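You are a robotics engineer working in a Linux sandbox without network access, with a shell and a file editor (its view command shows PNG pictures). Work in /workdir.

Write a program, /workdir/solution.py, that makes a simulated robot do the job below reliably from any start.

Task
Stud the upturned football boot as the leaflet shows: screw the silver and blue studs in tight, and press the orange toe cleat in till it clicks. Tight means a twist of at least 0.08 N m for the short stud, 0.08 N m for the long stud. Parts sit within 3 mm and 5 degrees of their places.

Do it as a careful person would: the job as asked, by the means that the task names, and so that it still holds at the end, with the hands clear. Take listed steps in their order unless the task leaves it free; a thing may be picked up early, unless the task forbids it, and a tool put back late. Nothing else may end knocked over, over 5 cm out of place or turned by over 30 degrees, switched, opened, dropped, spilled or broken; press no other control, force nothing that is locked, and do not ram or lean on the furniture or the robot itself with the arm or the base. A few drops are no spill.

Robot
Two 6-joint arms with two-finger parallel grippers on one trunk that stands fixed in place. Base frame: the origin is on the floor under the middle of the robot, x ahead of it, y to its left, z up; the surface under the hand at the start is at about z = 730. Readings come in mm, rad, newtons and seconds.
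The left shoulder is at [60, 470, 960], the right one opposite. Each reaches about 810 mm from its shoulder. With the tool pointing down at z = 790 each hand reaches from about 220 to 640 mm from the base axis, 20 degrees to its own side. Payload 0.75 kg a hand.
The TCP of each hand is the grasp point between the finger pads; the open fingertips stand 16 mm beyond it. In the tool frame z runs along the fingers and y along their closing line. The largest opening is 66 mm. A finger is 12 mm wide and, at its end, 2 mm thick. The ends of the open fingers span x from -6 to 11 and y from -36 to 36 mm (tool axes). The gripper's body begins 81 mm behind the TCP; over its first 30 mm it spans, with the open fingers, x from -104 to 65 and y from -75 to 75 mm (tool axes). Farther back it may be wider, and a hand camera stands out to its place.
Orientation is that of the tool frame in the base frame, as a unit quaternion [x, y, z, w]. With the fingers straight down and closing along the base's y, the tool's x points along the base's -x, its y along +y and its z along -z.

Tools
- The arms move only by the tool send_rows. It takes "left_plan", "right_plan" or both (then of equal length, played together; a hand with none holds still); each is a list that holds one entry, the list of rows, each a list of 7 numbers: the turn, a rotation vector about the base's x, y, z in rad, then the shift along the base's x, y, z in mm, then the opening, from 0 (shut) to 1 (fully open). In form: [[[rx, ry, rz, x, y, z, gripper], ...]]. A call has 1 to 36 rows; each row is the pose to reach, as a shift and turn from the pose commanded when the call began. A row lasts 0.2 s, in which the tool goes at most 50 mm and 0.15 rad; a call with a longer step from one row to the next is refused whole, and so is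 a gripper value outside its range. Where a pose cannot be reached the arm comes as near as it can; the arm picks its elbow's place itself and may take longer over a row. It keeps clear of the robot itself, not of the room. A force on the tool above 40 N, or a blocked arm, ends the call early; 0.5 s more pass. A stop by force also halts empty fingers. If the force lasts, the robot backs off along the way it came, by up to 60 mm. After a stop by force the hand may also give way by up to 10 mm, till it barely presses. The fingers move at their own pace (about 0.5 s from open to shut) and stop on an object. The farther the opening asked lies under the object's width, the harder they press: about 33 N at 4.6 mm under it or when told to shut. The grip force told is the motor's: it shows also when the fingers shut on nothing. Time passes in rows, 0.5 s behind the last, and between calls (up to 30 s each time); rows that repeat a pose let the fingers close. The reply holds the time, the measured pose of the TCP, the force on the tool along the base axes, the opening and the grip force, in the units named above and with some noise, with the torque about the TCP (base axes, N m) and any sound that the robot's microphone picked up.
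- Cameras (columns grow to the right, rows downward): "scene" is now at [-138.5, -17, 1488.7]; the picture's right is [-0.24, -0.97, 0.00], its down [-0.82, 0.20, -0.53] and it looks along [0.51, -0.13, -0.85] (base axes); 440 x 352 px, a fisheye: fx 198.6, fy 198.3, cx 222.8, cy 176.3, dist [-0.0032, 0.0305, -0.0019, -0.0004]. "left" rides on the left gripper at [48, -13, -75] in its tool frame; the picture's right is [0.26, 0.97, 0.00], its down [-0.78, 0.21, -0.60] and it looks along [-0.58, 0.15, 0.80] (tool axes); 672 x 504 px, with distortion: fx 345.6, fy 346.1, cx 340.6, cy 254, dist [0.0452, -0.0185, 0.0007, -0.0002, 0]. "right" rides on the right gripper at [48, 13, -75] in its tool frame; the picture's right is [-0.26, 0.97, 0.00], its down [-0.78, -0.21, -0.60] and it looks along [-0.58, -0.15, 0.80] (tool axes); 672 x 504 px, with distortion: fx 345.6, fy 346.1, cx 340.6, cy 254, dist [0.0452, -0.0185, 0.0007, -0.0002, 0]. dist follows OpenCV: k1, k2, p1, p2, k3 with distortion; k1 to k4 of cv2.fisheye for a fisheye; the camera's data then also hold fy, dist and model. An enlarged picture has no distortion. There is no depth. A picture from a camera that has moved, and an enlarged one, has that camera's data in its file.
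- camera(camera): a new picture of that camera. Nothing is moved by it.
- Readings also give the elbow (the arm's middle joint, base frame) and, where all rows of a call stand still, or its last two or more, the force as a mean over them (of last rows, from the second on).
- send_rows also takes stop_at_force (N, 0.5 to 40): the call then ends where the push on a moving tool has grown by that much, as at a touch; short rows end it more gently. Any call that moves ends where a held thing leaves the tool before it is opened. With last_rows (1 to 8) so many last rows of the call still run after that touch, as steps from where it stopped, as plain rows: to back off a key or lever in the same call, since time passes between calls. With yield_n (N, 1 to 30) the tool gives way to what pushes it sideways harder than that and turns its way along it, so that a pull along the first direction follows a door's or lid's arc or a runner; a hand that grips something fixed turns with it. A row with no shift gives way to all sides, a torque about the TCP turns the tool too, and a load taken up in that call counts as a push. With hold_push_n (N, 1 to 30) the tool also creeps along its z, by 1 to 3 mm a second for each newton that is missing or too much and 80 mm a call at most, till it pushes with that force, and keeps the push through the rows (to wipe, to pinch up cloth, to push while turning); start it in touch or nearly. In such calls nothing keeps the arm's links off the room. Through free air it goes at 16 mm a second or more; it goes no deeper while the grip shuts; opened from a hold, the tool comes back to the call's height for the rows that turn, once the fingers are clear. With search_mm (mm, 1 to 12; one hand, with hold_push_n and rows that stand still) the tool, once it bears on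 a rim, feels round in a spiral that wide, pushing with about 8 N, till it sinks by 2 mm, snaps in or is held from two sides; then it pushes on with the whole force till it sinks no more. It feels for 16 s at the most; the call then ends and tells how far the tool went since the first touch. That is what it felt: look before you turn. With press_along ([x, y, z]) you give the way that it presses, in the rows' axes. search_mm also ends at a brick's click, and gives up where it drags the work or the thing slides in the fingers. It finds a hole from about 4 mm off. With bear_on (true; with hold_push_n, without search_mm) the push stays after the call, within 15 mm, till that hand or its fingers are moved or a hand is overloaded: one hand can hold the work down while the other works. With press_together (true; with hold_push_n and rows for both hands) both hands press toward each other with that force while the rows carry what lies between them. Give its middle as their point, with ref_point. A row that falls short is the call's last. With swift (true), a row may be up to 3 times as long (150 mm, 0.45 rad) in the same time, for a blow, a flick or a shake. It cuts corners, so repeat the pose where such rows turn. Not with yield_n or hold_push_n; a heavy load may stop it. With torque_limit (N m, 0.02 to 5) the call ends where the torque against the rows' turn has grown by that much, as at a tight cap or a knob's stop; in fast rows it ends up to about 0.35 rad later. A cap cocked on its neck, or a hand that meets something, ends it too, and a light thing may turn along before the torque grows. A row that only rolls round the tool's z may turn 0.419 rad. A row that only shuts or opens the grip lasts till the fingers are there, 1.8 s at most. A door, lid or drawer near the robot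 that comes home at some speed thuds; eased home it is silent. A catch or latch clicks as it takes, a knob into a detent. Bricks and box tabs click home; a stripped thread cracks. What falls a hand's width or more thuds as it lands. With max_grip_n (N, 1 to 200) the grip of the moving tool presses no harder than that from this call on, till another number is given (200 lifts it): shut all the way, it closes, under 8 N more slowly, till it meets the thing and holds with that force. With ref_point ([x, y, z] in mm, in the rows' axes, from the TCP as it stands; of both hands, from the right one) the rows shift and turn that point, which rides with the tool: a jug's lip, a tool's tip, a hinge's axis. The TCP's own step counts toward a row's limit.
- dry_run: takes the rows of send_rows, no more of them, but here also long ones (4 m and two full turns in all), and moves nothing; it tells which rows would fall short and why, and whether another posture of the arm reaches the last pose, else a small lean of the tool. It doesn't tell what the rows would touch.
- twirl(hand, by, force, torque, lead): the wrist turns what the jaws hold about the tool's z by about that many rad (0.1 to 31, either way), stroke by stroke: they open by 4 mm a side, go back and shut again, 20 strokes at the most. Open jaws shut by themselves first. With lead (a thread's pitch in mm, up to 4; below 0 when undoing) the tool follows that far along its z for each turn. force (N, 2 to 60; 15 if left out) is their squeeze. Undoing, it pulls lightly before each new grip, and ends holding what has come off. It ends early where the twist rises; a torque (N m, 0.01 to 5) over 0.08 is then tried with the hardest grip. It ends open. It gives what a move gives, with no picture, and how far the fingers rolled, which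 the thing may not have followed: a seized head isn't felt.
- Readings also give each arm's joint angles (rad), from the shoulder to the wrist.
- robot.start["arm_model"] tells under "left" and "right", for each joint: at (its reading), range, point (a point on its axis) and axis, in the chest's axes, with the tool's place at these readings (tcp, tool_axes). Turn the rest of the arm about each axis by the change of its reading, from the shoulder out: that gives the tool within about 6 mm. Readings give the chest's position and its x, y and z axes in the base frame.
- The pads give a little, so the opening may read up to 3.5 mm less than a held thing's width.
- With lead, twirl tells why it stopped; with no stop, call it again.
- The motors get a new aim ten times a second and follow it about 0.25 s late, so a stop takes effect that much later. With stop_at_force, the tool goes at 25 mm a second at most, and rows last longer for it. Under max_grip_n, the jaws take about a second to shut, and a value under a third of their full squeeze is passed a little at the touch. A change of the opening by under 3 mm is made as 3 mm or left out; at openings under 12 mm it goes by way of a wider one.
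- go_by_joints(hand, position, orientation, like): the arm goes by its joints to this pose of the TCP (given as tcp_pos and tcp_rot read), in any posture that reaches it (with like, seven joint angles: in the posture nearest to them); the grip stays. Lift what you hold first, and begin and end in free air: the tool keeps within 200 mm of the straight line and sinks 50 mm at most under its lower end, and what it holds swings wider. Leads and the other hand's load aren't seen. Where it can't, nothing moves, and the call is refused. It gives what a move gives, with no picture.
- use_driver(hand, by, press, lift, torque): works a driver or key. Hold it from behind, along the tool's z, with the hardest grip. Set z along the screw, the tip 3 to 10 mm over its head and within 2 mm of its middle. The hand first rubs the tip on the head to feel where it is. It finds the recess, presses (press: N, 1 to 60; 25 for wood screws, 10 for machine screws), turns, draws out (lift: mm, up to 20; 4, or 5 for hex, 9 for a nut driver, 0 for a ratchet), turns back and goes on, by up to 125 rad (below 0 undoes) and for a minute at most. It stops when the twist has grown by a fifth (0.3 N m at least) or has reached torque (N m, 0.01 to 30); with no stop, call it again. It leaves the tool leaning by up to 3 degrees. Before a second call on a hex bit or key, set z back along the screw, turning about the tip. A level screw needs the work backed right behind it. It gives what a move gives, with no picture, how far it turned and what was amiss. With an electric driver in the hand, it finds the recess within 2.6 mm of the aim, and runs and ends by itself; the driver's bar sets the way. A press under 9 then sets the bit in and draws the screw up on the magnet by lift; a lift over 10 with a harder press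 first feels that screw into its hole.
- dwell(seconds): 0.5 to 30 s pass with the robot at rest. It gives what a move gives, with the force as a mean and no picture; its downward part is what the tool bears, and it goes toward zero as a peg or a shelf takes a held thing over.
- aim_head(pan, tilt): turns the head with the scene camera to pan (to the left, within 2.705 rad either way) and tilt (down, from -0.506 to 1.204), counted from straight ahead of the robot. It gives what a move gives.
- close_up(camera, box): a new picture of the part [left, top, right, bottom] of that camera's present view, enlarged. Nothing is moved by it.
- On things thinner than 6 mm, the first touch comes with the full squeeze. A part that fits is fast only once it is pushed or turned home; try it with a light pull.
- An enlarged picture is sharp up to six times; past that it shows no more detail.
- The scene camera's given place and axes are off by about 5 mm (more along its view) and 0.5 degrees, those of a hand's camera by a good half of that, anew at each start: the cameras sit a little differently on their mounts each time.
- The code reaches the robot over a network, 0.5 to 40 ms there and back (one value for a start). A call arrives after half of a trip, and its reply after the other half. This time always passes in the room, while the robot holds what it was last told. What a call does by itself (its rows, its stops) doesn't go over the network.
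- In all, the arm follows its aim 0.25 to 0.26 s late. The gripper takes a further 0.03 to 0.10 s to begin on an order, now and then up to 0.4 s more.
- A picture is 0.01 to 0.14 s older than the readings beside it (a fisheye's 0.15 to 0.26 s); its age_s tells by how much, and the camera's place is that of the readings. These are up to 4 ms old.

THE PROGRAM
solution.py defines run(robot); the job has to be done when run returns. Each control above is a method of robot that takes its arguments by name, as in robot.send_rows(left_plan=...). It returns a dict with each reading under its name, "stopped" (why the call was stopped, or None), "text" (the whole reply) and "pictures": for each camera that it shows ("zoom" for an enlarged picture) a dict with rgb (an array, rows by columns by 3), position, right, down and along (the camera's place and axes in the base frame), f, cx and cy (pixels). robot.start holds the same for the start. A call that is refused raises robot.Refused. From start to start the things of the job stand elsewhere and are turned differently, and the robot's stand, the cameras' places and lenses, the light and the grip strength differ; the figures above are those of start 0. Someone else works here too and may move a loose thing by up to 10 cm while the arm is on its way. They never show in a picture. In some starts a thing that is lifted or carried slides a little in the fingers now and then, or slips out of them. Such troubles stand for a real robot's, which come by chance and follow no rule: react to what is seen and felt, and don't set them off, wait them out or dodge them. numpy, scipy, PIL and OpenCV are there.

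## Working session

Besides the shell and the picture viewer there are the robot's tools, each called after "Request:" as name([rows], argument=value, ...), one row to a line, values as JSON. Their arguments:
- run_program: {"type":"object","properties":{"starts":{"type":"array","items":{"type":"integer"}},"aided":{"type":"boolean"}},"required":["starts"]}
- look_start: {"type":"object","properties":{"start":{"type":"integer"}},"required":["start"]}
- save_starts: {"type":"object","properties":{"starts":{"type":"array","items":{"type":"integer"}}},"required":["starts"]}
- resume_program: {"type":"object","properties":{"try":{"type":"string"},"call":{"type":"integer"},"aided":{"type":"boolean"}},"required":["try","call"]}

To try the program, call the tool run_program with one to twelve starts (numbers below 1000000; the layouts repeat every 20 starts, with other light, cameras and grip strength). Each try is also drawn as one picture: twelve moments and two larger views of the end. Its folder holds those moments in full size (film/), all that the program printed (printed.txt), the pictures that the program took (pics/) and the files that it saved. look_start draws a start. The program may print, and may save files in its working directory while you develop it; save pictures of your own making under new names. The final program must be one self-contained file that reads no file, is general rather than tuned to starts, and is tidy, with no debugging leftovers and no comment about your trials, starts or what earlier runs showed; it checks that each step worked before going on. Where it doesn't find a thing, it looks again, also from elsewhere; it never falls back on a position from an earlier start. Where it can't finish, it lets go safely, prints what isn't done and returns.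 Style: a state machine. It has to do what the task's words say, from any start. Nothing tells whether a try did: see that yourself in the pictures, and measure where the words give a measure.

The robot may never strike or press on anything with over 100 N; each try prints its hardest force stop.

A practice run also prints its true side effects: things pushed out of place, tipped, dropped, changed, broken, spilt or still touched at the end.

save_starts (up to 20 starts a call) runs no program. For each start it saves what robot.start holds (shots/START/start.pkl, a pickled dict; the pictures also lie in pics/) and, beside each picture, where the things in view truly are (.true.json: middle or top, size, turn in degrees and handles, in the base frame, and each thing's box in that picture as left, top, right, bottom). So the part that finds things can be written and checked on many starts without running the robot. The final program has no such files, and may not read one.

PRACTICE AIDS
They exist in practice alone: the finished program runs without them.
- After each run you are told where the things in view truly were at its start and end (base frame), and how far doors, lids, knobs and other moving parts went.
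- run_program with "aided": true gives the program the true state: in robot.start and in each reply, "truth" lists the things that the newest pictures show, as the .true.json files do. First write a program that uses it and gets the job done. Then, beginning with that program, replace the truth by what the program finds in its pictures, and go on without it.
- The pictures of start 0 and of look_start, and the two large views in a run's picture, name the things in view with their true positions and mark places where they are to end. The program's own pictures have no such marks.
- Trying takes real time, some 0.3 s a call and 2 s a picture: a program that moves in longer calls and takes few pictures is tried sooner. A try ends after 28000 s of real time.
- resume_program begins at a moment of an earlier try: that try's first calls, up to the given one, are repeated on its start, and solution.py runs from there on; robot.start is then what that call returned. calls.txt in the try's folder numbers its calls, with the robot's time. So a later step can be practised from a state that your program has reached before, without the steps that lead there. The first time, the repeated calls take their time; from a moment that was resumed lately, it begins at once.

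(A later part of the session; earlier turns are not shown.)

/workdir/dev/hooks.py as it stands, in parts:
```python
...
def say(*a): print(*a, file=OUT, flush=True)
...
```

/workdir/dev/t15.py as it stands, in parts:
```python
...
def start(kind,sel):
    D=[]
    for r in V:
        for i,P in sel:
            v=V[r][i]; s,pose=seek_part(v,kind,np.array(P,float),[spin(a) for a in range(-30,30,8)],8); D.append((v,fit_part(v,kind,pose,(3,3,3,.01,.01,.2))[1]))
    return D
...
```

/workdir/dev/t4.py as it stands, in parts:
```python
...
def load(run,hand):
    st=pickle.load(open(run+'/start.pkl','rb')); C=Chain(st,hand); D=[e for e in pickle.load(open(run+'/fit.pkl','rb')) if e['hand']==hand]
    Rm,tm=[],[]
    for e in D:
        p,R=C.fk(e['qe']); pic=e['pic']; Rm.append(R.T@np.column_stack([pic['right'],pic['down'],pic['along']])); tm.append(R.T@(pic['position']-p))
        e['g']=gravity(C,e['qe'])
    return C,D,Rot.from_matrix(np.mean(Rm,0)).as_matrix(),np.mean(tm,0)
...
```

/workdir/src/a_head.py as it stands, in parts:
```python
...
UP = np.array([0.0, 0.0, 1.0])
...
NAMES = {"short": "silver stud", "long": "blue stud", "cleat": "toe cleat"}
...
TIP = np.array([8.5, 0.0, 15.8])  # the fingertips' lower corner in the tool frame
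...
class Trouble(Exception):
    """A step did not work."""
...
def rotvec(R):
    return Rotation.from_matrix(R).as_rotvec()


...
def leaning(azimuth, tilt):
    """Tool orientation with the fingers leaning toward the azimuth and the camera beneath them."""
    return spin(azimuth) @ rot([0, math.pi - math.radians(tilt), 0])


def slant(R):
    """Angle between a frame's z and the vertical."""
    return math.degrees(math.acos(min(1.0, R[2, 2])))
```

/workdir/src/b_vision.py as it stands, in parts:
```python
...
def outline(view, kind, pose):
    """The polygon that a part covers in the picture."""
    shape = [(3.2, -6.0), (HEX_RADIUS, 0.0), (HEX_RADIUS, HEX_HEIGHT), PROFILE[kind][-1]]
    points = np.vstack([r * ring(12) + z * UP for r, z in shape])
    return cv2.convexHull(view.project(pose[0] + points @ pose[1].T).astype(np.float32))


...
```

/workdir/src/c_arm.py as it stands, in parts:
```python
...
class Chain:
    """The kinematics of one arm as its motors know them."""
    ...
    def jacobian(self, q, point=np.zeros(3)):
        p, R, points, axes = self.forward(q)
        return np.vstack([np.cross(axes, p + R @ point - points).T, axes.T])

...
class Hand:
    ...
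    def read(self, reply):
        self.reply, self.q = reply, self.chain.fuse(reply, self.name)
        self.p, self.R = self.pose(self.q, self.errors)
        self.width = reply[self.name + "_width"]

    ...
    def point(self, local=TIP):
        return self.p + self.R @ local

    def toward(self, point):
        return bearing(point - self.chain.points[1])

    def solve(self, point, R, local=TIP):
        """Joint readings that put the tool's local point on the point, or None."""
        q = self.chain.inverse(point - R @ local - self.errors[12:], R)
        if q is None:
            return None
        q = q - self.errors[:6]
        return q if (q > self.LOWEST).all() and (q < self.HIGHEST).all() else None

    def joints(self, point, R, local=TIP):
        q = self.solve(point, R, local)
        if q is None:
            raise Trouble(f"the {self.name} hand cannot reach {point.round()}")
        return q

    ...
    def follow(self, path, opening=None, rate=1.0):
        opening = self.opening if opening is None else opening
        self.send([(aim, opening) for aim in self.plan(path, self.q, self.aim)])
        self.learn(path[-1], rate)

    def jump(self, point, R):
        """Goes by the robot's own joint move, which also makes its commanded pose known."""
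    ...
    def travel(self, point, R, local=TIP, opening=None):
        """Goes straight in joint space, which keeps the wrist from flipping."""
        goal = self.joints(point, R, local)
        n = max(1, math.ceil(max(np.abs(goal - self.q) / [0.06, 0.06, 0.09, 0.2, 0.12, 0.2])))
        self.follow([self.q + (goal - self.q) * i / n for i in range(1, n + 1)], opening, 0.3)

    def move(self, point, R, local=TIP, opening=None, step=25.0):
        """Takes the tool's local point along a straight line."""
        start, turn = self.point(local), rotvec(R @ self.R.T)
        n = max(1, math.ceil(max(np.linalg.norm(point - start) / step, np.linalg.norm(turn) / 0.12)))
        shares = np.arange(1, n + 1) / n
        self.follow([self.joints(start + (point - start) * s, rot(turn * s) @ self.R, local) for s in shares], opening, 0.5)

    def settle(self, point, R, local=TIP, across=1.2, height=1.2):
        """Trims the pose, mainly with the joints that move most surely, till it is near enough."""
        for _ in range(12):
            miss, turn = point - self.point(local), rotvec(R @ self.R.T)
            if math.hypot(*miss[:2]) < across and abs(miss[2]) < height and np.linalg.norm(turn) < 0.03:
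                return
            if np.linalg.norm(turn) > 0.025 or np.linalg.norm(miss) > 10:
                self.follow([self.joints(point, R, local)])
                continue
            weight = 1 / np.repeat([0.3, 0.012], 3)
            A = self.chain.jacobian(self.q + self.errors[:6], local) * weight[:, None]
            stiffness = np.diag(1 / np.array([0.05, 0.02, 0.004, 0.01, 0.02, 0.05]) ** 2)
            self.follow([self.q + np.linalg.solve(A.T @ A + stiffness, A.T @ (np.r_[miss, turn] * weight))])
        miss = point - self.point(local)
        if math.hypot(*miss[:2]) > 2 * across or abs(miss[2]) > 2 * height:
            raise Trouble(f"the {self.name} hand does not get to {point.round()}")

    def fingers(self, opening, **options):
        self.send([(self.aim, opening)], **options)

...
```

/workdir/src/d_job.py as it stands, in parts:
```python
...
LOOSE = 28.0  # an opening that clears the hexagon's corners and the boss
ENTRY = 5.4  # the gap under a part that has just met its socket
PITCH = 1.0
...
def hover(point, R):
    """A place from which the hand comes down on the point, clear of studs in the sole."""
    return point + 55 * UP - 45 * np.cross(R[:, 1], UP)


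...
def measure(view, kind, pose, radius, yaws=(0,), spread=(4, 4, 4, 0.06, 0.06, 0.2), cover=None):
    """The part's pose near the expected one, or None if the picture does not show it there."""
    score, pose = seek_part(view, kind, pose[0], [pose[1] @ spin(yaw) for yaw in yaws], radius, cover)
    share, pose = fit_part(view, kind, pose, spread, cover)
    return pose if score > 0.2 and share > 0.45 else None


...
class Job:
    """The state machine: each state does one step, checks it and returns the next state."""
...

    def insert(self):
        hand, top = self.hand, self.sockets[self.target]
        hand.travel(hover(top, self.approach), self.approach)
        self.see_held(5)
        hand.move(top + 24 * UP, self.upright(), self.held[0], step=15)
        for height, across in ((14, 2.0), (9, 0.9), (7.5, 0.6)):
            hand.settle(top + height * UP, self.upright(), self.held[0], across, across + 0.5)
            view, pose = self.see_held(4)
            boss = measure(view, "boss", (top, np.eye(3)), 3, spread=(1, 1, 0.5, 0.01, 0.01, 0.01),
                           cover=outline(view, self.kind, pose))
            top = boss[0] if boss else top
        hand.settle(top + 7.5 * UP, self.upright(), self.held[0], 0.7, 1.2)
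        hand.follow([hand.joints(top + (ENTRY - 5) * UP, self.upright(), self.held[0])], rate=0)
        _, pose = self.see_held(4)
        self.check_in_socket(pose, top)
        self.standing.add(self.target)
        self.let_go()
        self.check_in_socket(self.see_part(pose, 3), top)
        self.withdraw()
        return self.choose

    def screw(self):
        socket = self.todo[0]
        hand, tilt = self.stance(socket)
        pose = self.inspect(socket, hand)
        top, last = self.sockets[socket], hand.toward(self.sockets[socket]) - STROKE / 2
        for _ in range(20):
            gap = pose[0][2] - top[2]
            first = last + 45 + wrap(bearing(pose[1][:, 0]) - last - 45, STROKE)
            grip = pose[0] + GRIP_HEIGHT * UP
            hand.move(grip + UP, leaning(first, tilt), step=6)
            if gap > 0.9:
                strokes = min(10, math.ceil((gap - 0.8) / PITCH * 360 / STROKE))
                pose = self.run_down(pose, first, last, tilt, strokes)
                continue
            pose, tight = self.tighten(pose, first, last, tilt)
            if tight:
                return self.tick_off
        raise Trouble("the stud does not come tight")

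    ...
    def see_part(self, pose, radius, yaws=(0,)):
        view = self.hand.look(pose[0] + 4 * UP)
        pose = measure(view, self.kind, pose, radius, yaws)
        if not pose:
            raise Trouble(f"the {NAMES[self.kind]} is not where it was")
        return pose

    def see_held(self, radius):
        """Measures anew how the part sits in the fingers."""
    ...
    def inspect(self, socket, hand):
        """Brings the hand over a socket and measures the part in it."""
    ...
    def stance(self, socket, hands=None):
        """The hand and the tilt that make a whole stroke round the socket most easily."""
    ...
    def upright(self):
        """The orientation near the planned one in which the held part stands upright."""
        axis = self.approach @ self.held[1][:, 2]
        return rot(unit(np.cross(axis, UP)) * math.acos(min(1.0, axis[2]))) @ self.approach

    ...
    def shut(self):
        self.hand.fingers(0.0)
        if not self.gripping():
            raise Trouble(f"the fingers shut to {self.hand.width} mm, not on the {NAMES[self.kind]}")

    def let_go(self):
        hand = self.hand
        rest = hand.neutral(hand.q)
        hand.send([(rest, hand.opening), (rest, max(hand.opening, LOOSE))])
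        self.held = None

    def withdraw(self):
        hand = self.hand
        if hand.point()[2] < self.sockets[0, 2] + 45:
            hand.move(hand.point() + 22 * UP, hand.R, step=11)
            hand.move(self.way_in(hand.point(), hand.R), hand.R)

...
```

```bash
cd /workdir; cat dev/off.py; sed -n 1,60p runs/014_start0/trace.txt | cut -c1-180; python -c "
import pickle,numpy as np
np.set_printoptions(precision=1,suppress=True,linewidth=200)
D=pickle.load(open('runs/014_start0/data.pkl','rb'))
pq=pa=None
for i,d in enumerate(D):
    if pq is not None and (163<d['t']<174 or 203<d['t']<217): print(i,round(d['t'],1),d['hand'],'daim',(d['aim']-pa)*1e3,'dq',(d['q']-pq)*1e3,'lag',(d['q']-d['aim'])*1e3,'K',d['K'])
    pq,pa=d['q'],d['aim']
print(D[100]['q'])
"
```

```text
import glob,pickle,sys,time
for f in sorted(glob.glob('/workdir/src/*.py')): exec(compile(open(f).read(),f,'exec'))
np.set_printoptions(precision=2, suppress=True, linewidth=200)
def views(run):
    out=[]
    for e in pickle.load(open(run+'/log.pkl','rb')):
        pic=dict(rgb=cv2.imread(f"{run}/{e['tag']}.jpg")[:,:,::-1],right=e['R'][:,0],down=e['R'][:,1],along=e['R'][:,2],position=e['eye'],f=e['f'][0],fy=e['f'][1],cx=e['centre'][0],cy=e['centre'][1],dist=e['dist'],model='radial' if e['dist'] is not None else None)
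        v=View(pic); v.e=e; v.tag=e['tag']; out.append(v)
    return out
def draw(v,kind,pose,im=None):
    im=np.ascontiguousarray(v.rgb[:,:,::-1]) if im is None else im
    for u in seen_edges(v,kind,pose,None)[1]: cv2.circle(im,tuple(np.round(u*16).astype(int)),12,(0,255,0),-1,cv2.LINE_AA,4)
    return im
SW=np.c_[557+SOLE[:,1],119-SOLE[:,0],858+0*SOLE[:,0]]
== find_boot todo [0] left t0
== calibrate todo [0] left t3
== find_part todo [0] right t47
    v021 short score 0.68 share 0.89 [492.55 255.92 744.54] yaw 0.2 lean [-0.1 -0. ] | K-S [-87.5   9.3 177.7] S-B  w 66.0
    plan True 0 az -60 tilt 52 az -59 tilt 52
== pick todo [0] left t54
    v022 short score 0.65 share 0.83 [492.93 255.71 743.06] yaw 0.4 lean [-0.  -0.1] | K-S [-1.8  2.3 34.8] S-B  w 32.0
    v023 short score 0.61 share 0.85 [492.81 256.04 743.31] yaw 0.3 lean [ 0.1 -0. ] | K-S [-1.   1.3 13.9] S-B  w 32.0
      settle [-1.   1.3  3.7] 0 [-1.   1.3  3.7] [51. 18. -2.  1.]
      settle [1.  0.4 0.9] 0 [1.  0.4 0.9] [51. 18. -2.  1.]
    v024 short score 0.58 share 0.75 [493.61 256.43 766.88] yaw -0.2 lean [ 2.6 -0.1] | K-S [ 0.5 -0.5  2.2] S-B  w 14.8
== insert todo [0] left t65
    v025 short score 0.41 share 0.70 [570.26 -11.23 897.03] yaw 0.5 lean [ 2.9 -0.6] | K-S [ 0.4 -0.4  2.3] S-B  w 14.8
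      settle [-0.5  1.2  4.5] 1 [ 0.7 -1.4  1.1] [53. 17.  4.  1.]
    v026 short score 0.40 share 0.62 [595.17 -52.69 866.37] yaw 4.0 lean [-0.7 -0.5] | K-S [ 0.2 -0.7  2.3] S-B [ 0.75 -1.18 15.12] w 14.8
    v026 boss score 0.68 share 0.79 [594.73 -51.59 851.11] yaw -0.0 lean [-0. -0.] | K-S [ 0.6 -1.8 17.6] S-B [ 0.31 -0.08 -0.14] w 14.8
      settle [ 0.4 -1.1  6.3] 4 [-0.3 -0.5  0.2] [51. 17. 10.  1.]
    v027 short score 0.35 share 0.75 [594.43 -52.35 860.19] yaw 0.4 lean [-0.4  0.1] | K-S [ 0.2 -0.4  2.4] S-B [-0.   -0.85  8.94] w 14.8
    v027 boss score 0.81 share 0.90 [594.6  -51.59 851.06] yaw -0.0 lean [-0.1 -0.1] | K-S [ 0.1 -1.2 11.5] S-B [ 0.17 -0.08 -0.19] w 14.8
      settle [-0.2 -0.8  1.6] 12 [ 0.6 -0.7 -1.9] [68. 17. 18. -5.]
    v028 short score 0.50 share 0.73 [594.59 -51.15 856.51] yaw 0.1 lean [ 0.  -0.1] | K-S [ 0.9 -1.6  2.5] S-B [0.16 0.35 5.26] w 14.8
    v028 boss score 0.79 share 0.85 [594.66 -51.23 851.28] yaw 0.0 lean [-0.1 -0.1] | K-S [ 0.8 -1.5  7.7] S-B [0.23 0.27 0.04] w 14.8
      settle [-0.1  0.1 -2.3] 12 [ 1.  -2.1  9.9] [63. 18.  8. -5.]
== recover todo [0] left t91
== insert todo [0] left t93
    v029 short score 0.48 share 0.73 [570.38 -13.87 905.7 ] yaw 0.4 lean [-0.4  2. ] | K-S [ 0.4 -0.7  4.8] S-B  w 14.6
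      settle [ 0.8  0.1 11.5] 5 [-0.3  1.6  0.4] [48. 14.  7. -3.]
    v030 short score 0.45 share 0.74 [594.18 -50.01 865.65] yaw 0.3 lean [ 0.1 -0.1] | K-S [ 0.4 -0.8  4.8] S-B [-0.25  1.5  14.4 ] w 14.6
    v030 boss score 0.70 share 0.83 [594.47 -51.5  851.1 ] yaw -0.0 lean [-0.  -0.1] | K-S [ 0.1  0.7 19.3] S-B [ 0.04  0.   -0.15] w 14.6
      settle [-0.3  1.5  5.5] 1 [-0.2  0.5 -1. ] [48. 14. 12. -3.]
    v031 short score 0.45 share 0.73 [594.27 -51.01 859.07] yaw 0.3 lean [ 0.3 -0.2] | K-S [ 0.4 -0.8  4.8] S-B [-0.16  0.49  7.83] w 14.6
    v031 boss score 0.81 share 0.90 [594.62 -51.46 851.42] yaw -0.0 lean [ 0.  -0.1] | K-S [ 0.1 -0.4 12.4] S-B [0.2  0.04 0.17] w 14.6
      settle [-0.4  0.4  0.2] 0 [-0.4  0.4  0.2] [48. 14. 12. -3.]
    v032 short score 0.45 share 0.74 [594.28 -51.03 859.07] yaw 0.3 lean [ 0.3 -0.2] | K-S [ 0.4 -0.8  4.8] S-B [-0.15  0.47  7.82] w 14.6
    v032 boss score 0.81 share 0.91 [594.6  -51.44 851.38] yaw 0.0 lean [-0.  -0.1] | K-S [ 0.1 -0.4 12.5] S-B [0.17 0.06 0.13] w 14.6
      settle [-0.3  0.4  0.2] 0 [-0.3  0.4  0.2] [48. 14. 12. -3.]
    v033 short score 0.46 share 0.72 [594.85 -51.48 856.41] yaw 0.9 lean [ 0.1 -0.1] | K-S [ 0.6 -1.1  4.7] S-B [0.42 0.03 5.16] w 14.8
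    v034 short score 0.41 share 0.83 [594.21 -51.15 856.64] yaw 1.0 lean [ 0.  -0.1] | K-S [-0.1 -0.5  0.8] S-B [-0.21  0.36  5.4 ] w 27.8
== screw todo [0] left t104
== find_part todo [1] left t104
    v037 short score 0.68 share 0.91 [540.83 256.17 744.38] yaw 0.2 lean [-0.2 -0.1] | K-S [-60.8   8.  178.5] S-B  w 65.8
    plan True 1 az -60 tilt 46 az -33 tilt 46
== pick todo [1] left t109
    v038 short score 0.67 share 0.80 [541.1  256.01 743.52] yaw 0.3 lean [-0.2 -0.1] | K-S [ 1.3  1.  36.4] S-B  w 31.8
    v039 short score 0.67 share 0.78 [541.13 256.03 742.93] yaw 0.3 lean [-0.1 -0. ] | K-S [ 1.3  0.9 14.4] S-B  w 31.8
      settle [1.3 0.9 4.2] 2 [ 0.8  1.2 -0.1] [50. 14.  4. -4.]
      settle [-0.1  0.7  1.2] 1 [ 0.2  0.1 -0.2] [50. 14.  4. -4.]
    v040 short score 0.56 share 0.78 [539.33 255.84 767.24] yaw 0.3 lean [-0.4 -0.5] | K-S [ 0.2 -0.6  1.3] S-B  w 14.8
== insert todo [1] left t123
    v041 short score 0.45 share 0.77 [497.96 -28.4  905.3 ] yaw 27.3 lean [ 0.2 -0.3] | K-S [ 0.6 -0.5  1.4] S-B  w 14.8
      settle [-1.1 -0.9  9. ] 1 [ 0.9 -0.5  1.8] [53. 13.  8. -3.]
    v042 short score 0.55 share 0.80 [535.39 -52.21 866.95] yaw 27.4 lean [ 0.5 -0.3] | K-S [ 0.6 -0.5  1.4] S-B [ 0.97 -0.54 15.7 ] w 14.8
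    v042 boss score 0.75 share 0.73 [534.9  -51.37 850.39] yaw 0.0 lean [-0. -0.] | K-S [ 1.1 -1.4 18. ] S-B [ 0.47  0.29 -0.86] w 14.8
      settle [ 0.5 -0.8  7.6] 1 [ 0.3  0.5 -0.2] [53. 13.  6. -3.]
    v043 short score 0.55 share 0.78 [535.25 -50.84 859.17] yaw 27.5 lean [ 0.8 -0.6] | K-S [ 0.6 -0.5  1.4] S-B [0.83 0.82 7.93] w 14.8
    v043 boss score 0.83 share 0.91 [534.87 -51.58 851.21] yaw 0.0 lean [ 0.1 -0. ] | K-S [1.  0.2 9.4] S-B [ 0.44  0.09 -0.04] w 14.8
      settle [0.4 0.7 0.5] 9 [ 0.5 -0.   0.8] [45. 13.  3. -3.]
    v044 short score 0.52 share 0.76 [535.41 -51.66 859.02] yaw 26.9 lean [-0.2  0.1] | K-S [ 0.5 -0.5  1.9] S-B [0.98 0.   7.78] w 14.8
    v044 boss score 0.85 share 0.92 [534.56 -51.35 851.03] yaw -0.0 lean [0.1 0. ] | K-S [ 1.3 -0.8  9.9] S-B [ 0.14  0.32 -0.21] w 14.8
      settle [ 0.8 -0.3  0.5] 1 [-0.3  0.2 -1.1] [45. 13.  3. -3.]
110 163.1 left daim [ -1.7  14.2   0.1  -1.9 -13.3  -0.7] dq [ -2.   14.4  -4.9  -3.  -11.8   1.9] lag [ 3.5 10.4  8.8  1.2  5.5  4.4] K [594.6  -0.6 866.9]
111 163.9 left daim [-0.3  7.2  4.5  2.1  1.3 15. ] dq [-0.7  0.1  2.4  1.8 -1.1 11.5] lag [3.1 3.4 6.7 0.9 3.1 0.8] K [594.4  -0.2 865.8]
112 164.7 left daim [-0.6  4.1  3.8  0.2 -2.8 -6.2] dq [-1.4  4.1  4.  -3.  -2.5  0. ] lag [ 2.2  3.4  6.9 -2.3  3.5  7. ] K [594.6   1.3 861.6]
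113 165.4 left daim [ 4.  -0.1  2.7  0.5 -4.3  2.3] dq [-0.   0.2  4.   4.1 -4.8 -7.1] lag [-1.8  3.7  8.2  1.3  3.  -2.4] K [594.    0.9 860.1]
114 166.1 left daim [ -3.7 -52.6   1.8  -0.9  -4.9   3.6] dq [ 0.2 -5.5  2.4  1.5 -4.3  3.2] lag [ 2.1 50.9  8.8  3.7  3.6 -2.8] K [594.    0.  863.4]
115 166.8 left daim [-1.6 50.   1.9  0.7 -3.2 -3.7] dq [-0.7 -2.4  8.   0.2 -6.3  0.7] lag [ 3.  -1.5 14.9  3.2  0.5  1.6] K [593.5   0.5 862.4]
116 167.5 left daim [-1.   1.1  2.4 -0.5 -8.8 -2.6] dq [-0.2  8.  -0.4 -7.1 -5.5  1.3] lag [ 3.8  5.4 12.1 -3.4  3.8  5.5] K [594.1   0.7 858. ]
117 168.2 left daim [  0.6 -51.6   1.1  -1.    0.6   7.3] dq [ -1.5   0.5  -4.5  18.    5.7 -18.2] lag [  1.7  57.5   6.5  15.6   8.9 -20. ] K [593.6   0.5 858.1]
118 168.9 left daim [ -1.7  -3.3   0.9  11.8   3.1 -10.9] dq [-2.8 -0.9 -9.9  0.9 -0.3  0.8] lag [ 0.6 59.9 -4.3  4.7  5.5 -8.3] K [596.5   0.2 863. ]
119 169.8 left daim [ 6.3  0.5  0.3  1.3 16.2 -1.6] dq [ 1.1 -1.1  0.3  0.9  9.6  0.5] lag [-4.6 58.4 -4.3  4.3 -1.1 -6.3] K [595.3   1.1 862.4]
120 170.5 left daim [ 0.5 35.8  0.   0.3 -1.7 -0.3] dq [ 3.8  0.3  1.2 -4.8  6.1  8.3] lag [-1.3 22.8 -3.2 -0.8  6.6  2.2] K [593.4   0.5 861.1]
121 171.2 left daim [-4.8 16.1  0.8 -3.5 -4.5 -2.9] dq [ -3.    4.4   0.9  10.6  -6.4 -15.5] lag [  0.5  11.2  -3.   13.2   4.8 -10.3] K [593.9   0.9 858. ]
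122 171.9 left daim [ -0.8 -52.2   0.8   8.7  -2.2  -2.6] dq [-0.2 -4.2  9.5 -3.4 -8.8  0.6] lag [ 1.  59.2  5.6  1.1 -1.9 -7.1] K [593.6   1.1 858.1]
123 172.8 left daim [  0.  -25.  -33.7  32.1  48.2 -42.3] dq [ -0.2 -32.5 -24.9  35.3  49.9 -37.3] lag [ 0.8 51.7 14.3  4.3 -0.1 -2.1] K [593.    0.8 884. ]
143 203.4 left daim [  753.     89.9   -67.  -1105.3  -283.8  1883.6] dq [  750.1    60.9   -64.2 -1102.   -272.6  1885. ] lag [-0.5  6.6 15.1  7.7  8.  -7.6] K [496.8  21.9 903.8]
144 204.8 left daim [ -34.1  189.4 -241.6   54.8   38.9  -77.8] dq [ -31.5  189.  -241.2   51.2   29.2  -75.1] lag [ 2.1  6.2 15.5  4.1 -1.7 -4.9] K [537.1  -0.3 875.6]
145 205.5 left daim [ -1.9  15.1   1.9  -0.2 -16.8   3.8] dq [ -1.7  16.1  -3.5  -3.7 -11.4   5.7] lag [ 2.3  7.3 10.1  0.5  3.7 -3. ] K [538.8  -0.8 867.7]
146 206.3 left daim [-0.2  8.9  2.7 -3.  -2.7  3.9] dq [-0.4  9.8 -1.6 -1.1 -4.4  1.7] lag [ 2.1  8.1  5.8  2.4  2.1 -5.2] K [539.1  -0.9 862.4]
147 207.0 left daim [  0.2 -23.2   3.6  -1.    8.    0.9] dq [-0.2  0.2  0.5 -0.8  9.9  1.7] lag [ 1.8 31.5  2.6  2.6  4.  -4.4] K [538.5   1.  860.9]
148 207.7 left daim [  1.7 -20.6   1.7  -1.   -5.8   1. ] dq [-0.5 -0.1 -0.1 -2.5  0.4  3.7] lag [-0.4 52.   0.8  1.1 10.2 -1.7] K [538.9   1.4 861.1]
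149 208.4 left daim [ 3.8 -0.4  1.8 -2.1 -0.6 -0.7] dq [ 1.  -2.1  2.2 -4.5 -5.5  1.2] lag [-3.3 50.3  1.1 -1.3  5.4  0.3] K [539.1   0.6 862.4]
150 209.2 left daim [ 0.5 45.8  2.6 -1.5 -3.7  3.6] dq [-0.1 -0.1 -0.3  5.8  0.4 -6.4] lag [-3.8  4.4 -1.8  6.   9.6 -9.8] K [538.5   0.3 862.3]
151 209.9 left daim [-2.3  2.4  1.8  2.7 -0.8 -2.1] dq [ 0.1  2.2  2.2 -3.6 -1.6  6.2] lag [-1.4  4.2 -1.4 -0.2  8.8 -1.5] K [538.4   0.8 860.3]
152 210.7 left daim [ 0.5  0.1  1.7 -2.5 -2.6  1.6] dq [ 0.   0.4  2.9 -1.5 -3.4  0.1] lag [-1.9  4.5 -0.2  0.7  8.  -3. ] K [538.3   0.9 859.3]
153 211.4 left daim [ -0.1 -38.8   1.2  -2.1  -3.4   3.1] dq [  0.8  -1.1   8.1  -9.  -11.7  12.5] lag [-0.9 42.2  6.7 -6.2 -0.3  6.4] K [538.3   0.6 858.4]
154 212.2 left daim [ -1.1 -11.    0.4  -5.1  -8.3   3.7] dq [ 0.3 -6.8  2.7 -2.8 -3.7  4.9] lag [ 0.4 46.4  9.  -3.9  4.3  7.6] K [538.7   0.1 862.3]
155 212.9 left daim [-1.6 45.1  0.4 -2.4 -3.1  2.1] dq [-1.2 -0.8 -0.5  4.9 -3.  -9.8] lag [ 0.9  0.5  8.2  3.4  4.3 -4.3] K [539.1  -0.3 863.2]
156 213.6 left daim [ 0.8  2.8  0.9  1.7  1.6 -0.2] dq [-0.8  4.2  3.5 -2.6 -6.6  4.9] lag [-0.7  1.9 10.8 -0.8 -3.9  0.8] K [539.3   0.1 859.8]
157 214.4 left daim [  4.6   8.7  21.1 -22.3 -24.3  21.6] dq [  2.7  -0.2  11.4 -24.4 -15.7  15.7] lag [-2.6 -7.   1.1 -2.9  4.7 -5.1] K [539.5  -0.1 858. ]
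158 215.6 left daim [ -1.6 -31.5  -4.8  -2.3   2.9  -4.5] dq [ 0.8  0.2  0.3  6.1 -0.7 -0.9] lag [-0.1 24.8  6.2  5.5  1.1 -1.5] K [538.5  -0.9 857.5]
159 216.6 left daim [  0.  -49.5 -33.7  34.   51.7 -35.1] dq [ -0.1 -22.8 -27.   33.1  53.6 -35.7] lag [-0.2 51.4 13.   4.7  3.  -2.1] K [537.5  -0.6 876.5]
[ 0.5  0.4  1.4 -0.   1.4  0.4]
```

```bash
cd /workdir; cat > dev/k1.py <<'E'
exec(open('/workdir/dev/off.py').read())
run=sys.argv[1]
D=pickle.load(open(run+'/data.pkl','rb')); st=pickle.load(open(run+'/start.pkl','rb'))
for name in ('left','right'):
    c=Chain(st,name); T=[];L=[];Q=[]
    for d in D:
        if d['hand']!=name: continue
        J=c.jacobian(d['q']); J[:3]/=1000
        T.append(J.T@np.r_[d['f'],d['m']]); L.append(d['q']-d['aim']); Q.append(d['q'])
    T,L,Q=map(np.array,(T,L,Q))
    for j in range(6):
        ok=np.abs(L[:,j])<0.08
        A=np.c_[L[ok,j],np.ones(ok.sum())]
        if j==1: A=np.c_[A,np.cos(Q[ok,1]),np.sin(Q[ok,1])]
        x=np.linalg.lstsq(A,T[ok,j],rcond=None)[0]
        print(name,j,x,'rms',np.std(T[ok,j]-A@x).round(3),'sdT',T[ok,j].std().round(3),'sdL',L[ok,j].std().round(4), 'inv', (1/np.linalg.lstsq(np.c_[T[ok,j],A[:,1:]],L[ok,j],rcond=None)[0][0]).round(1))
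E
python dev/k1.py runs/014_start0; python dev/k1.py runs/013_start3
```

```text
left 0 [11.84  0.1 ] rms 0.753 sdT 0.754 sdL 0.003 inv 5433.5
left 1 [47.79  3.02 -2.56 -3.29] rms 1.578 sdT 1.959 sdL 0.0239 inv 142.0
left 2 [39.75  0.09] rms 1.981 sdT 2.053 sdL 0.0136 inv 575.1
left 3 [ 2.55 -0.04] rms 0.191 sdT 0.192 sdL 0.0073 inv 270.4
left 4 [12.51  0.09] rms 1.386 sdT 1.39 sdL 0.008 inv 2384.1
left 5 [-0.23 -0.  ] rms 0.036 sdT 0.036 sdL 0.0078 inv -93.6
right 0 [14.   -0.05] rms 0.524 sdT 0.526 sdL 0.0035 inv 1619.8
right 1 [55.74 -5.14  3.93  2.03] rms 1.646 sdT 2.198 sdL 0.0264 inv 128.4
right 2 [19.86 -0.14] rms 2.045 sdT 2.069 sdL 0.0159 inv 848.9
right 3 [ 4.02 -0.03] rms 0.146 sdT 0.148 sdL 0.0063 inv 137.7
right 4 [13.11 -0.06] rms 1.384 sdT 1.39 sdL 0.0099 inv 1505.2
right 5 [0.23 0.  ] rms 0.04 sdT 0.04 sdL 0.006 inv 196.5Traceback (most recent call last):
  File "/workdir/dev/k1.py", line 3, in <module>
    D=pickle.load(open(run+'/data.pkl','rb')); st=pickle.load(open(run+'/start.pkl','rb'))
                  ~~~~^^^^^^^^^^^^^^^^^^^^^^
FileNotFoundError: [Errno 2] No such file or directory: 'runs/013_start3/data.pkl'
```

```bash
cd /workdir; python - <<'E'
import re
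p='src/c_arm.py'; s=open(p).read()
a=s.index('    def settle(self'); b=s.index('    def fingers(self')
s=s[:a]+'''    def nudge(self, shift, turn, local, rows=1, level=False):
        """A small step, made mainly with the joints that move most surely.

        A level step leaves the shoulder, which has the most friction, alone and lets the height drift.
        """
        weight = 1 / np.array([0.3, 0.3, 1.5 if level else 0.3, 0.012, 0.012, 0.012])
        A = self.chain.jacobian(self.q + self.errors[:6], local) * weight[:, None]
        stiffness = np.diag(1 / np.array([0.05, 1e-5 if level else 0.03, 0.004, 0.01, 0.02, 0.05]) ** 2)
        step = np.linalg.solve(A.T @ A + stiffness, A.T @ (np.r_[shift, turn] * weight))
        self.follow([self.q + step * i / rows for i in range(1, rows + 1)], rate=0.3 * (rows == 1))

    def settle(self, point, R, local=TIP, across=1.2, height=1.2):
        """Trims the pose till it is near enough."""
        for tries in range(13):
            miss, turn = point - self.point(local), rotvec(R @ self.R.T)
            slack = 1 + 0.1 * tries
            level = abs(miss[2]) < slack * height
            if level and math.hypot(*miss[:2]) < slack * across and np.linalg.norm(turn) < slack * 0.03:
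                return
            if np.linalg.norm(turn) > 0.03 or np.linalg.norm(miss) > 10:
                self.follow([self.joints(point, R, local)], rate=0.5)
            else:
                self.nudge(miss, turn, local, level=level)
        raise Trouble(f"the {self.name} hand does not get to {point.round()}")

'''+s[b:]
open(p,'w').write(s)
p='src/d_job.py'; s=open(p).read()
a=s.index('    def insert(self'); b=s.index('    def screw(self')
s=s[:a]+'''    def insert(self):
        hand, top = self.hand, self.sockets[self.target]
        hand.travel(hover(top, self.approach), self.approach)
        self.see_held(5)
        hand.move(top + 22 * UP, self.upright(), self.held[0], step=15)
        for _ in range(5):
            hand.settle(top + 15 * UP, self.upright(), self.held[0], across=2, height=3)
            view, pose = self.see_held(4)
            boss = measure(view, "boss", (top, np.eye(3)), 3, spread=(1, 1, 0.5, 0.01, 0.01, 0.01),
                           cover=outline(view, self.kind, pose))
            top = boss[0] if boss else top
            hand.settle(top + 10 * UP, self.upright(), self.held[0], across=0.6, height=2)
            hand.nudge(top - hand.point(self.held[0]) + (ENTRY[self.kind] - 4) * UP + OFFSET, np.zeros(3), self.held[0], rows=3)
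            _, pose = self.see_held(4)
            if self.in_socket(pose, top):
                break
            hand.move(hand.point() + 9 * UP, hand.R, step=5)
        else:
            raise Trouble(f"the {NAMES[self.kind]} does not find its socket")
        self.standing.add(self.target)
        self.let_go()
        if not self.in_socket(self.see_part(pose, 3), top):
            raise Trouble(f"the {NAMES[self.kind]} did not stay in its socket")
        self.withdraw()
        return self.choose

'''+s[b:]
s=s.replace('''        self.check_in_socket(pose, top)
        return pose

    def check_in_socket(self, pose, top):
        offset = pose[0] - top
        if math.hypot(*offset[:2]) > 1.5 or offset[2] > ENTRY + 1.2 or slant(pose[1]) > 4:
            raise Trouble(f"the {NAMES[self.kind]} does not sit in its socket")
''','''        if not self.in_socket(pose, top):
            raise Trouble(f"the {NAMES[self.kind]} does not sit in its socket")
        return pose

    def in_socket(self, pose, top):
        offset = pose[0] - top
        return math.hypot(*offset[:2]) < 1.3 and offset[2] < ENTRY[self.kind] + 1.2 and slant(pose[1]) < 4
''')
s=s.replace('ENTRY = 5.4  # the gap under a part that has just met its socket','ENTRY = {"short": 5.3, "long": 5.3, "cleat": 2.0}  # the gap under a part that is merely set in its socket\nOFFSET = np.zeros(3)')
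open(p,'w').write(s)
E
cat > dev/x1.py <<'E'
def screw(self): return self.tick_off
Job.screw = screw
_init = Job.__init__
def init(self, robot):
    _init(self, robot); self.todo = [3, 6]
Job.__init__ = init
_insert = Job.insert
def insert(self):
    if self.kind == 'short':
        hand, top = self.hand, self.sockets[self.target]
        hand.travel(hover(top, self.approach), self.approach)
        self.see_held(5)
        hand.move(top + 22 * UP, self.upright(), self.held[0], step=15)
        for off in [(3,0),(0,3),(-2.5,0),(0,-2.5),(2,0),(0,2),(-1.5,0),(0,-1.5),(1.5,0),(0,1)]:
            off = np.r_[off, 0]
            hand.settle(top + 15 * UP, self.upright(), self.held[0], across=2, height=3)
            view, pose = self.see_held(4)
            boss = measure(view, "boss", (top, np.eye(3)), 3, spread=(1, 1, 0.5, 0.01, 0.01, 0.01), cover=outline(view, self.kind, pose))
            top = boss[0] if boss else top
            hand.settle(top + 10 * UP + off, self.upright(), self.held[0], across=0.6, height=2)
            hand.nudge(top + off - hand.point(self.held[0]) + (ENTRY[self.kind] - 4) * UP, np.zeros(3), self.held[0], rows=3)
            _, pose = self.see_held(4)
            say('OFF', off, '->', pose[0] - top, 'lean', slant(pose[1]))
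            hand.move(hand.point() + 9 * UP, hand.R, step=5)
    return _insert(self)
Job.insert = insert
def press(self):
    socket = self.todo[0]
    hand, tilt = self.stance(socket)
    say('stance', hand.name, tilt)
    pose, top = self.inspect(socket, hand), self.sockets[socket]
    R = leaning(hand.toward(top), tilt)
    grip = pose[0] + 3 * UP
    hand.move(grip + UP, R, step=6)
    hand.settle(grip, R, height=1)
    self.shut()
    self.held = (pose[0] - hand.p) @ hand.R, hand.R.T @ pose[1]
    for force in (6, 12, 18, 24, 30):
        r = self.robot.send_rows(**{hand.name + '_plan': [[[0, 0, 0, 0, 0, 0, 0]] * 15]}, hold_push_n=force, press_along=[0, 0, -1])
        hand.read(r); say(force, r['text'])
        self.see_held(4)
        if 'click' in r['text']: break
    r = self.robot.send_rows(**{hand.name + '_plan': [[[0, 0, 0, 0, 0, 0, 0.42]] * 3]}); hand.read(r); say(r['text'])
    self.see_part(pose, 4)
    r = self.robot.send_rows(**{hand.name + '_plan': [[[0, 0, 0, 0, 0, 15 * i, 0.42] for i in range(1, 6)]]}); hand.read(r); say(r['text'], hand.point() - top)
    hand.opening = 28
    hand.jump(hover(top, R), R)
    self.inspect(socket, hand)
    return self.tick_off
Job.press = press
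E
dev/mk x1
```

```text
(no output)
```

Request:
run_program(starts=[1], aided=true)

```text
start 1: the program ran to its end; ended at 240 s after 275 calls; force stops 2, the hardest at 44 N; side effects: none; picture: runs/015_start1/film.png
truly, at the start (base frame, mm): long stud middle [509.0, -215.0, 757.0], turned -90.0 degrees; long stud middle [557.0, -215.0, 757.0], turned -90.0 degrees; toe cleat middle [605.0, -215.0, 753.0], turned -90.0 degrees; brown tin middle [322.0, 770.0, 740.0], turned -105.0 degrees; brush middle [257.0, 675.0, 741.0], turned 2.0 degrees; laces middle [382.0, 675.0, 739.0], turned -2.0 degrees; black tin middle [232.0, 770.0, 740.0], turned -87.0 degrees; wipes middle [422.0, 770.0, 740.0], turned 3.0 degrees; eraser middle [492.0, 685.0, 739.0], turned -86.0 degrees
truly, at the end (base frame, mm): short stud middle [530.0, 0.0, 867.0], turned -59.0 degrees; short stud middle [533.0, 255.0, 754.0], turned -90.0 degrees; short stud middle [581.0, 255.0, 754.0], turned -90.0 degrees; short stud middle [629.0, 255.0, 754.0], turned -90.0 degrees; toe cleat middle [553.0, -93.0, 863.0], turned -42.0 degrees; leaflet middle [808.0, -24.0, 863.0], turned -90.0 degrees; laces middle [382.0, 675.0, 739.0], turned -2.0 degrees; brush middle [257.0, 675.0, 741.0], turned 2.0 degrees
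press: the toe cleat is not in the fingers as it was
recover: stopped in row 2 (right hand): the force on the tool passed its limit at 40 N (the readings are from after the stop); the commanded pose is now the measured one
press: the right hand does not get to [555. -81. 848.]
press: the right hand does not get to [555. -81. 848.]
press: the right hand does not get to [555. -81. 848.]
press: the right hand does not get to [555. -81. 848.]
Not done: toe cleat
```

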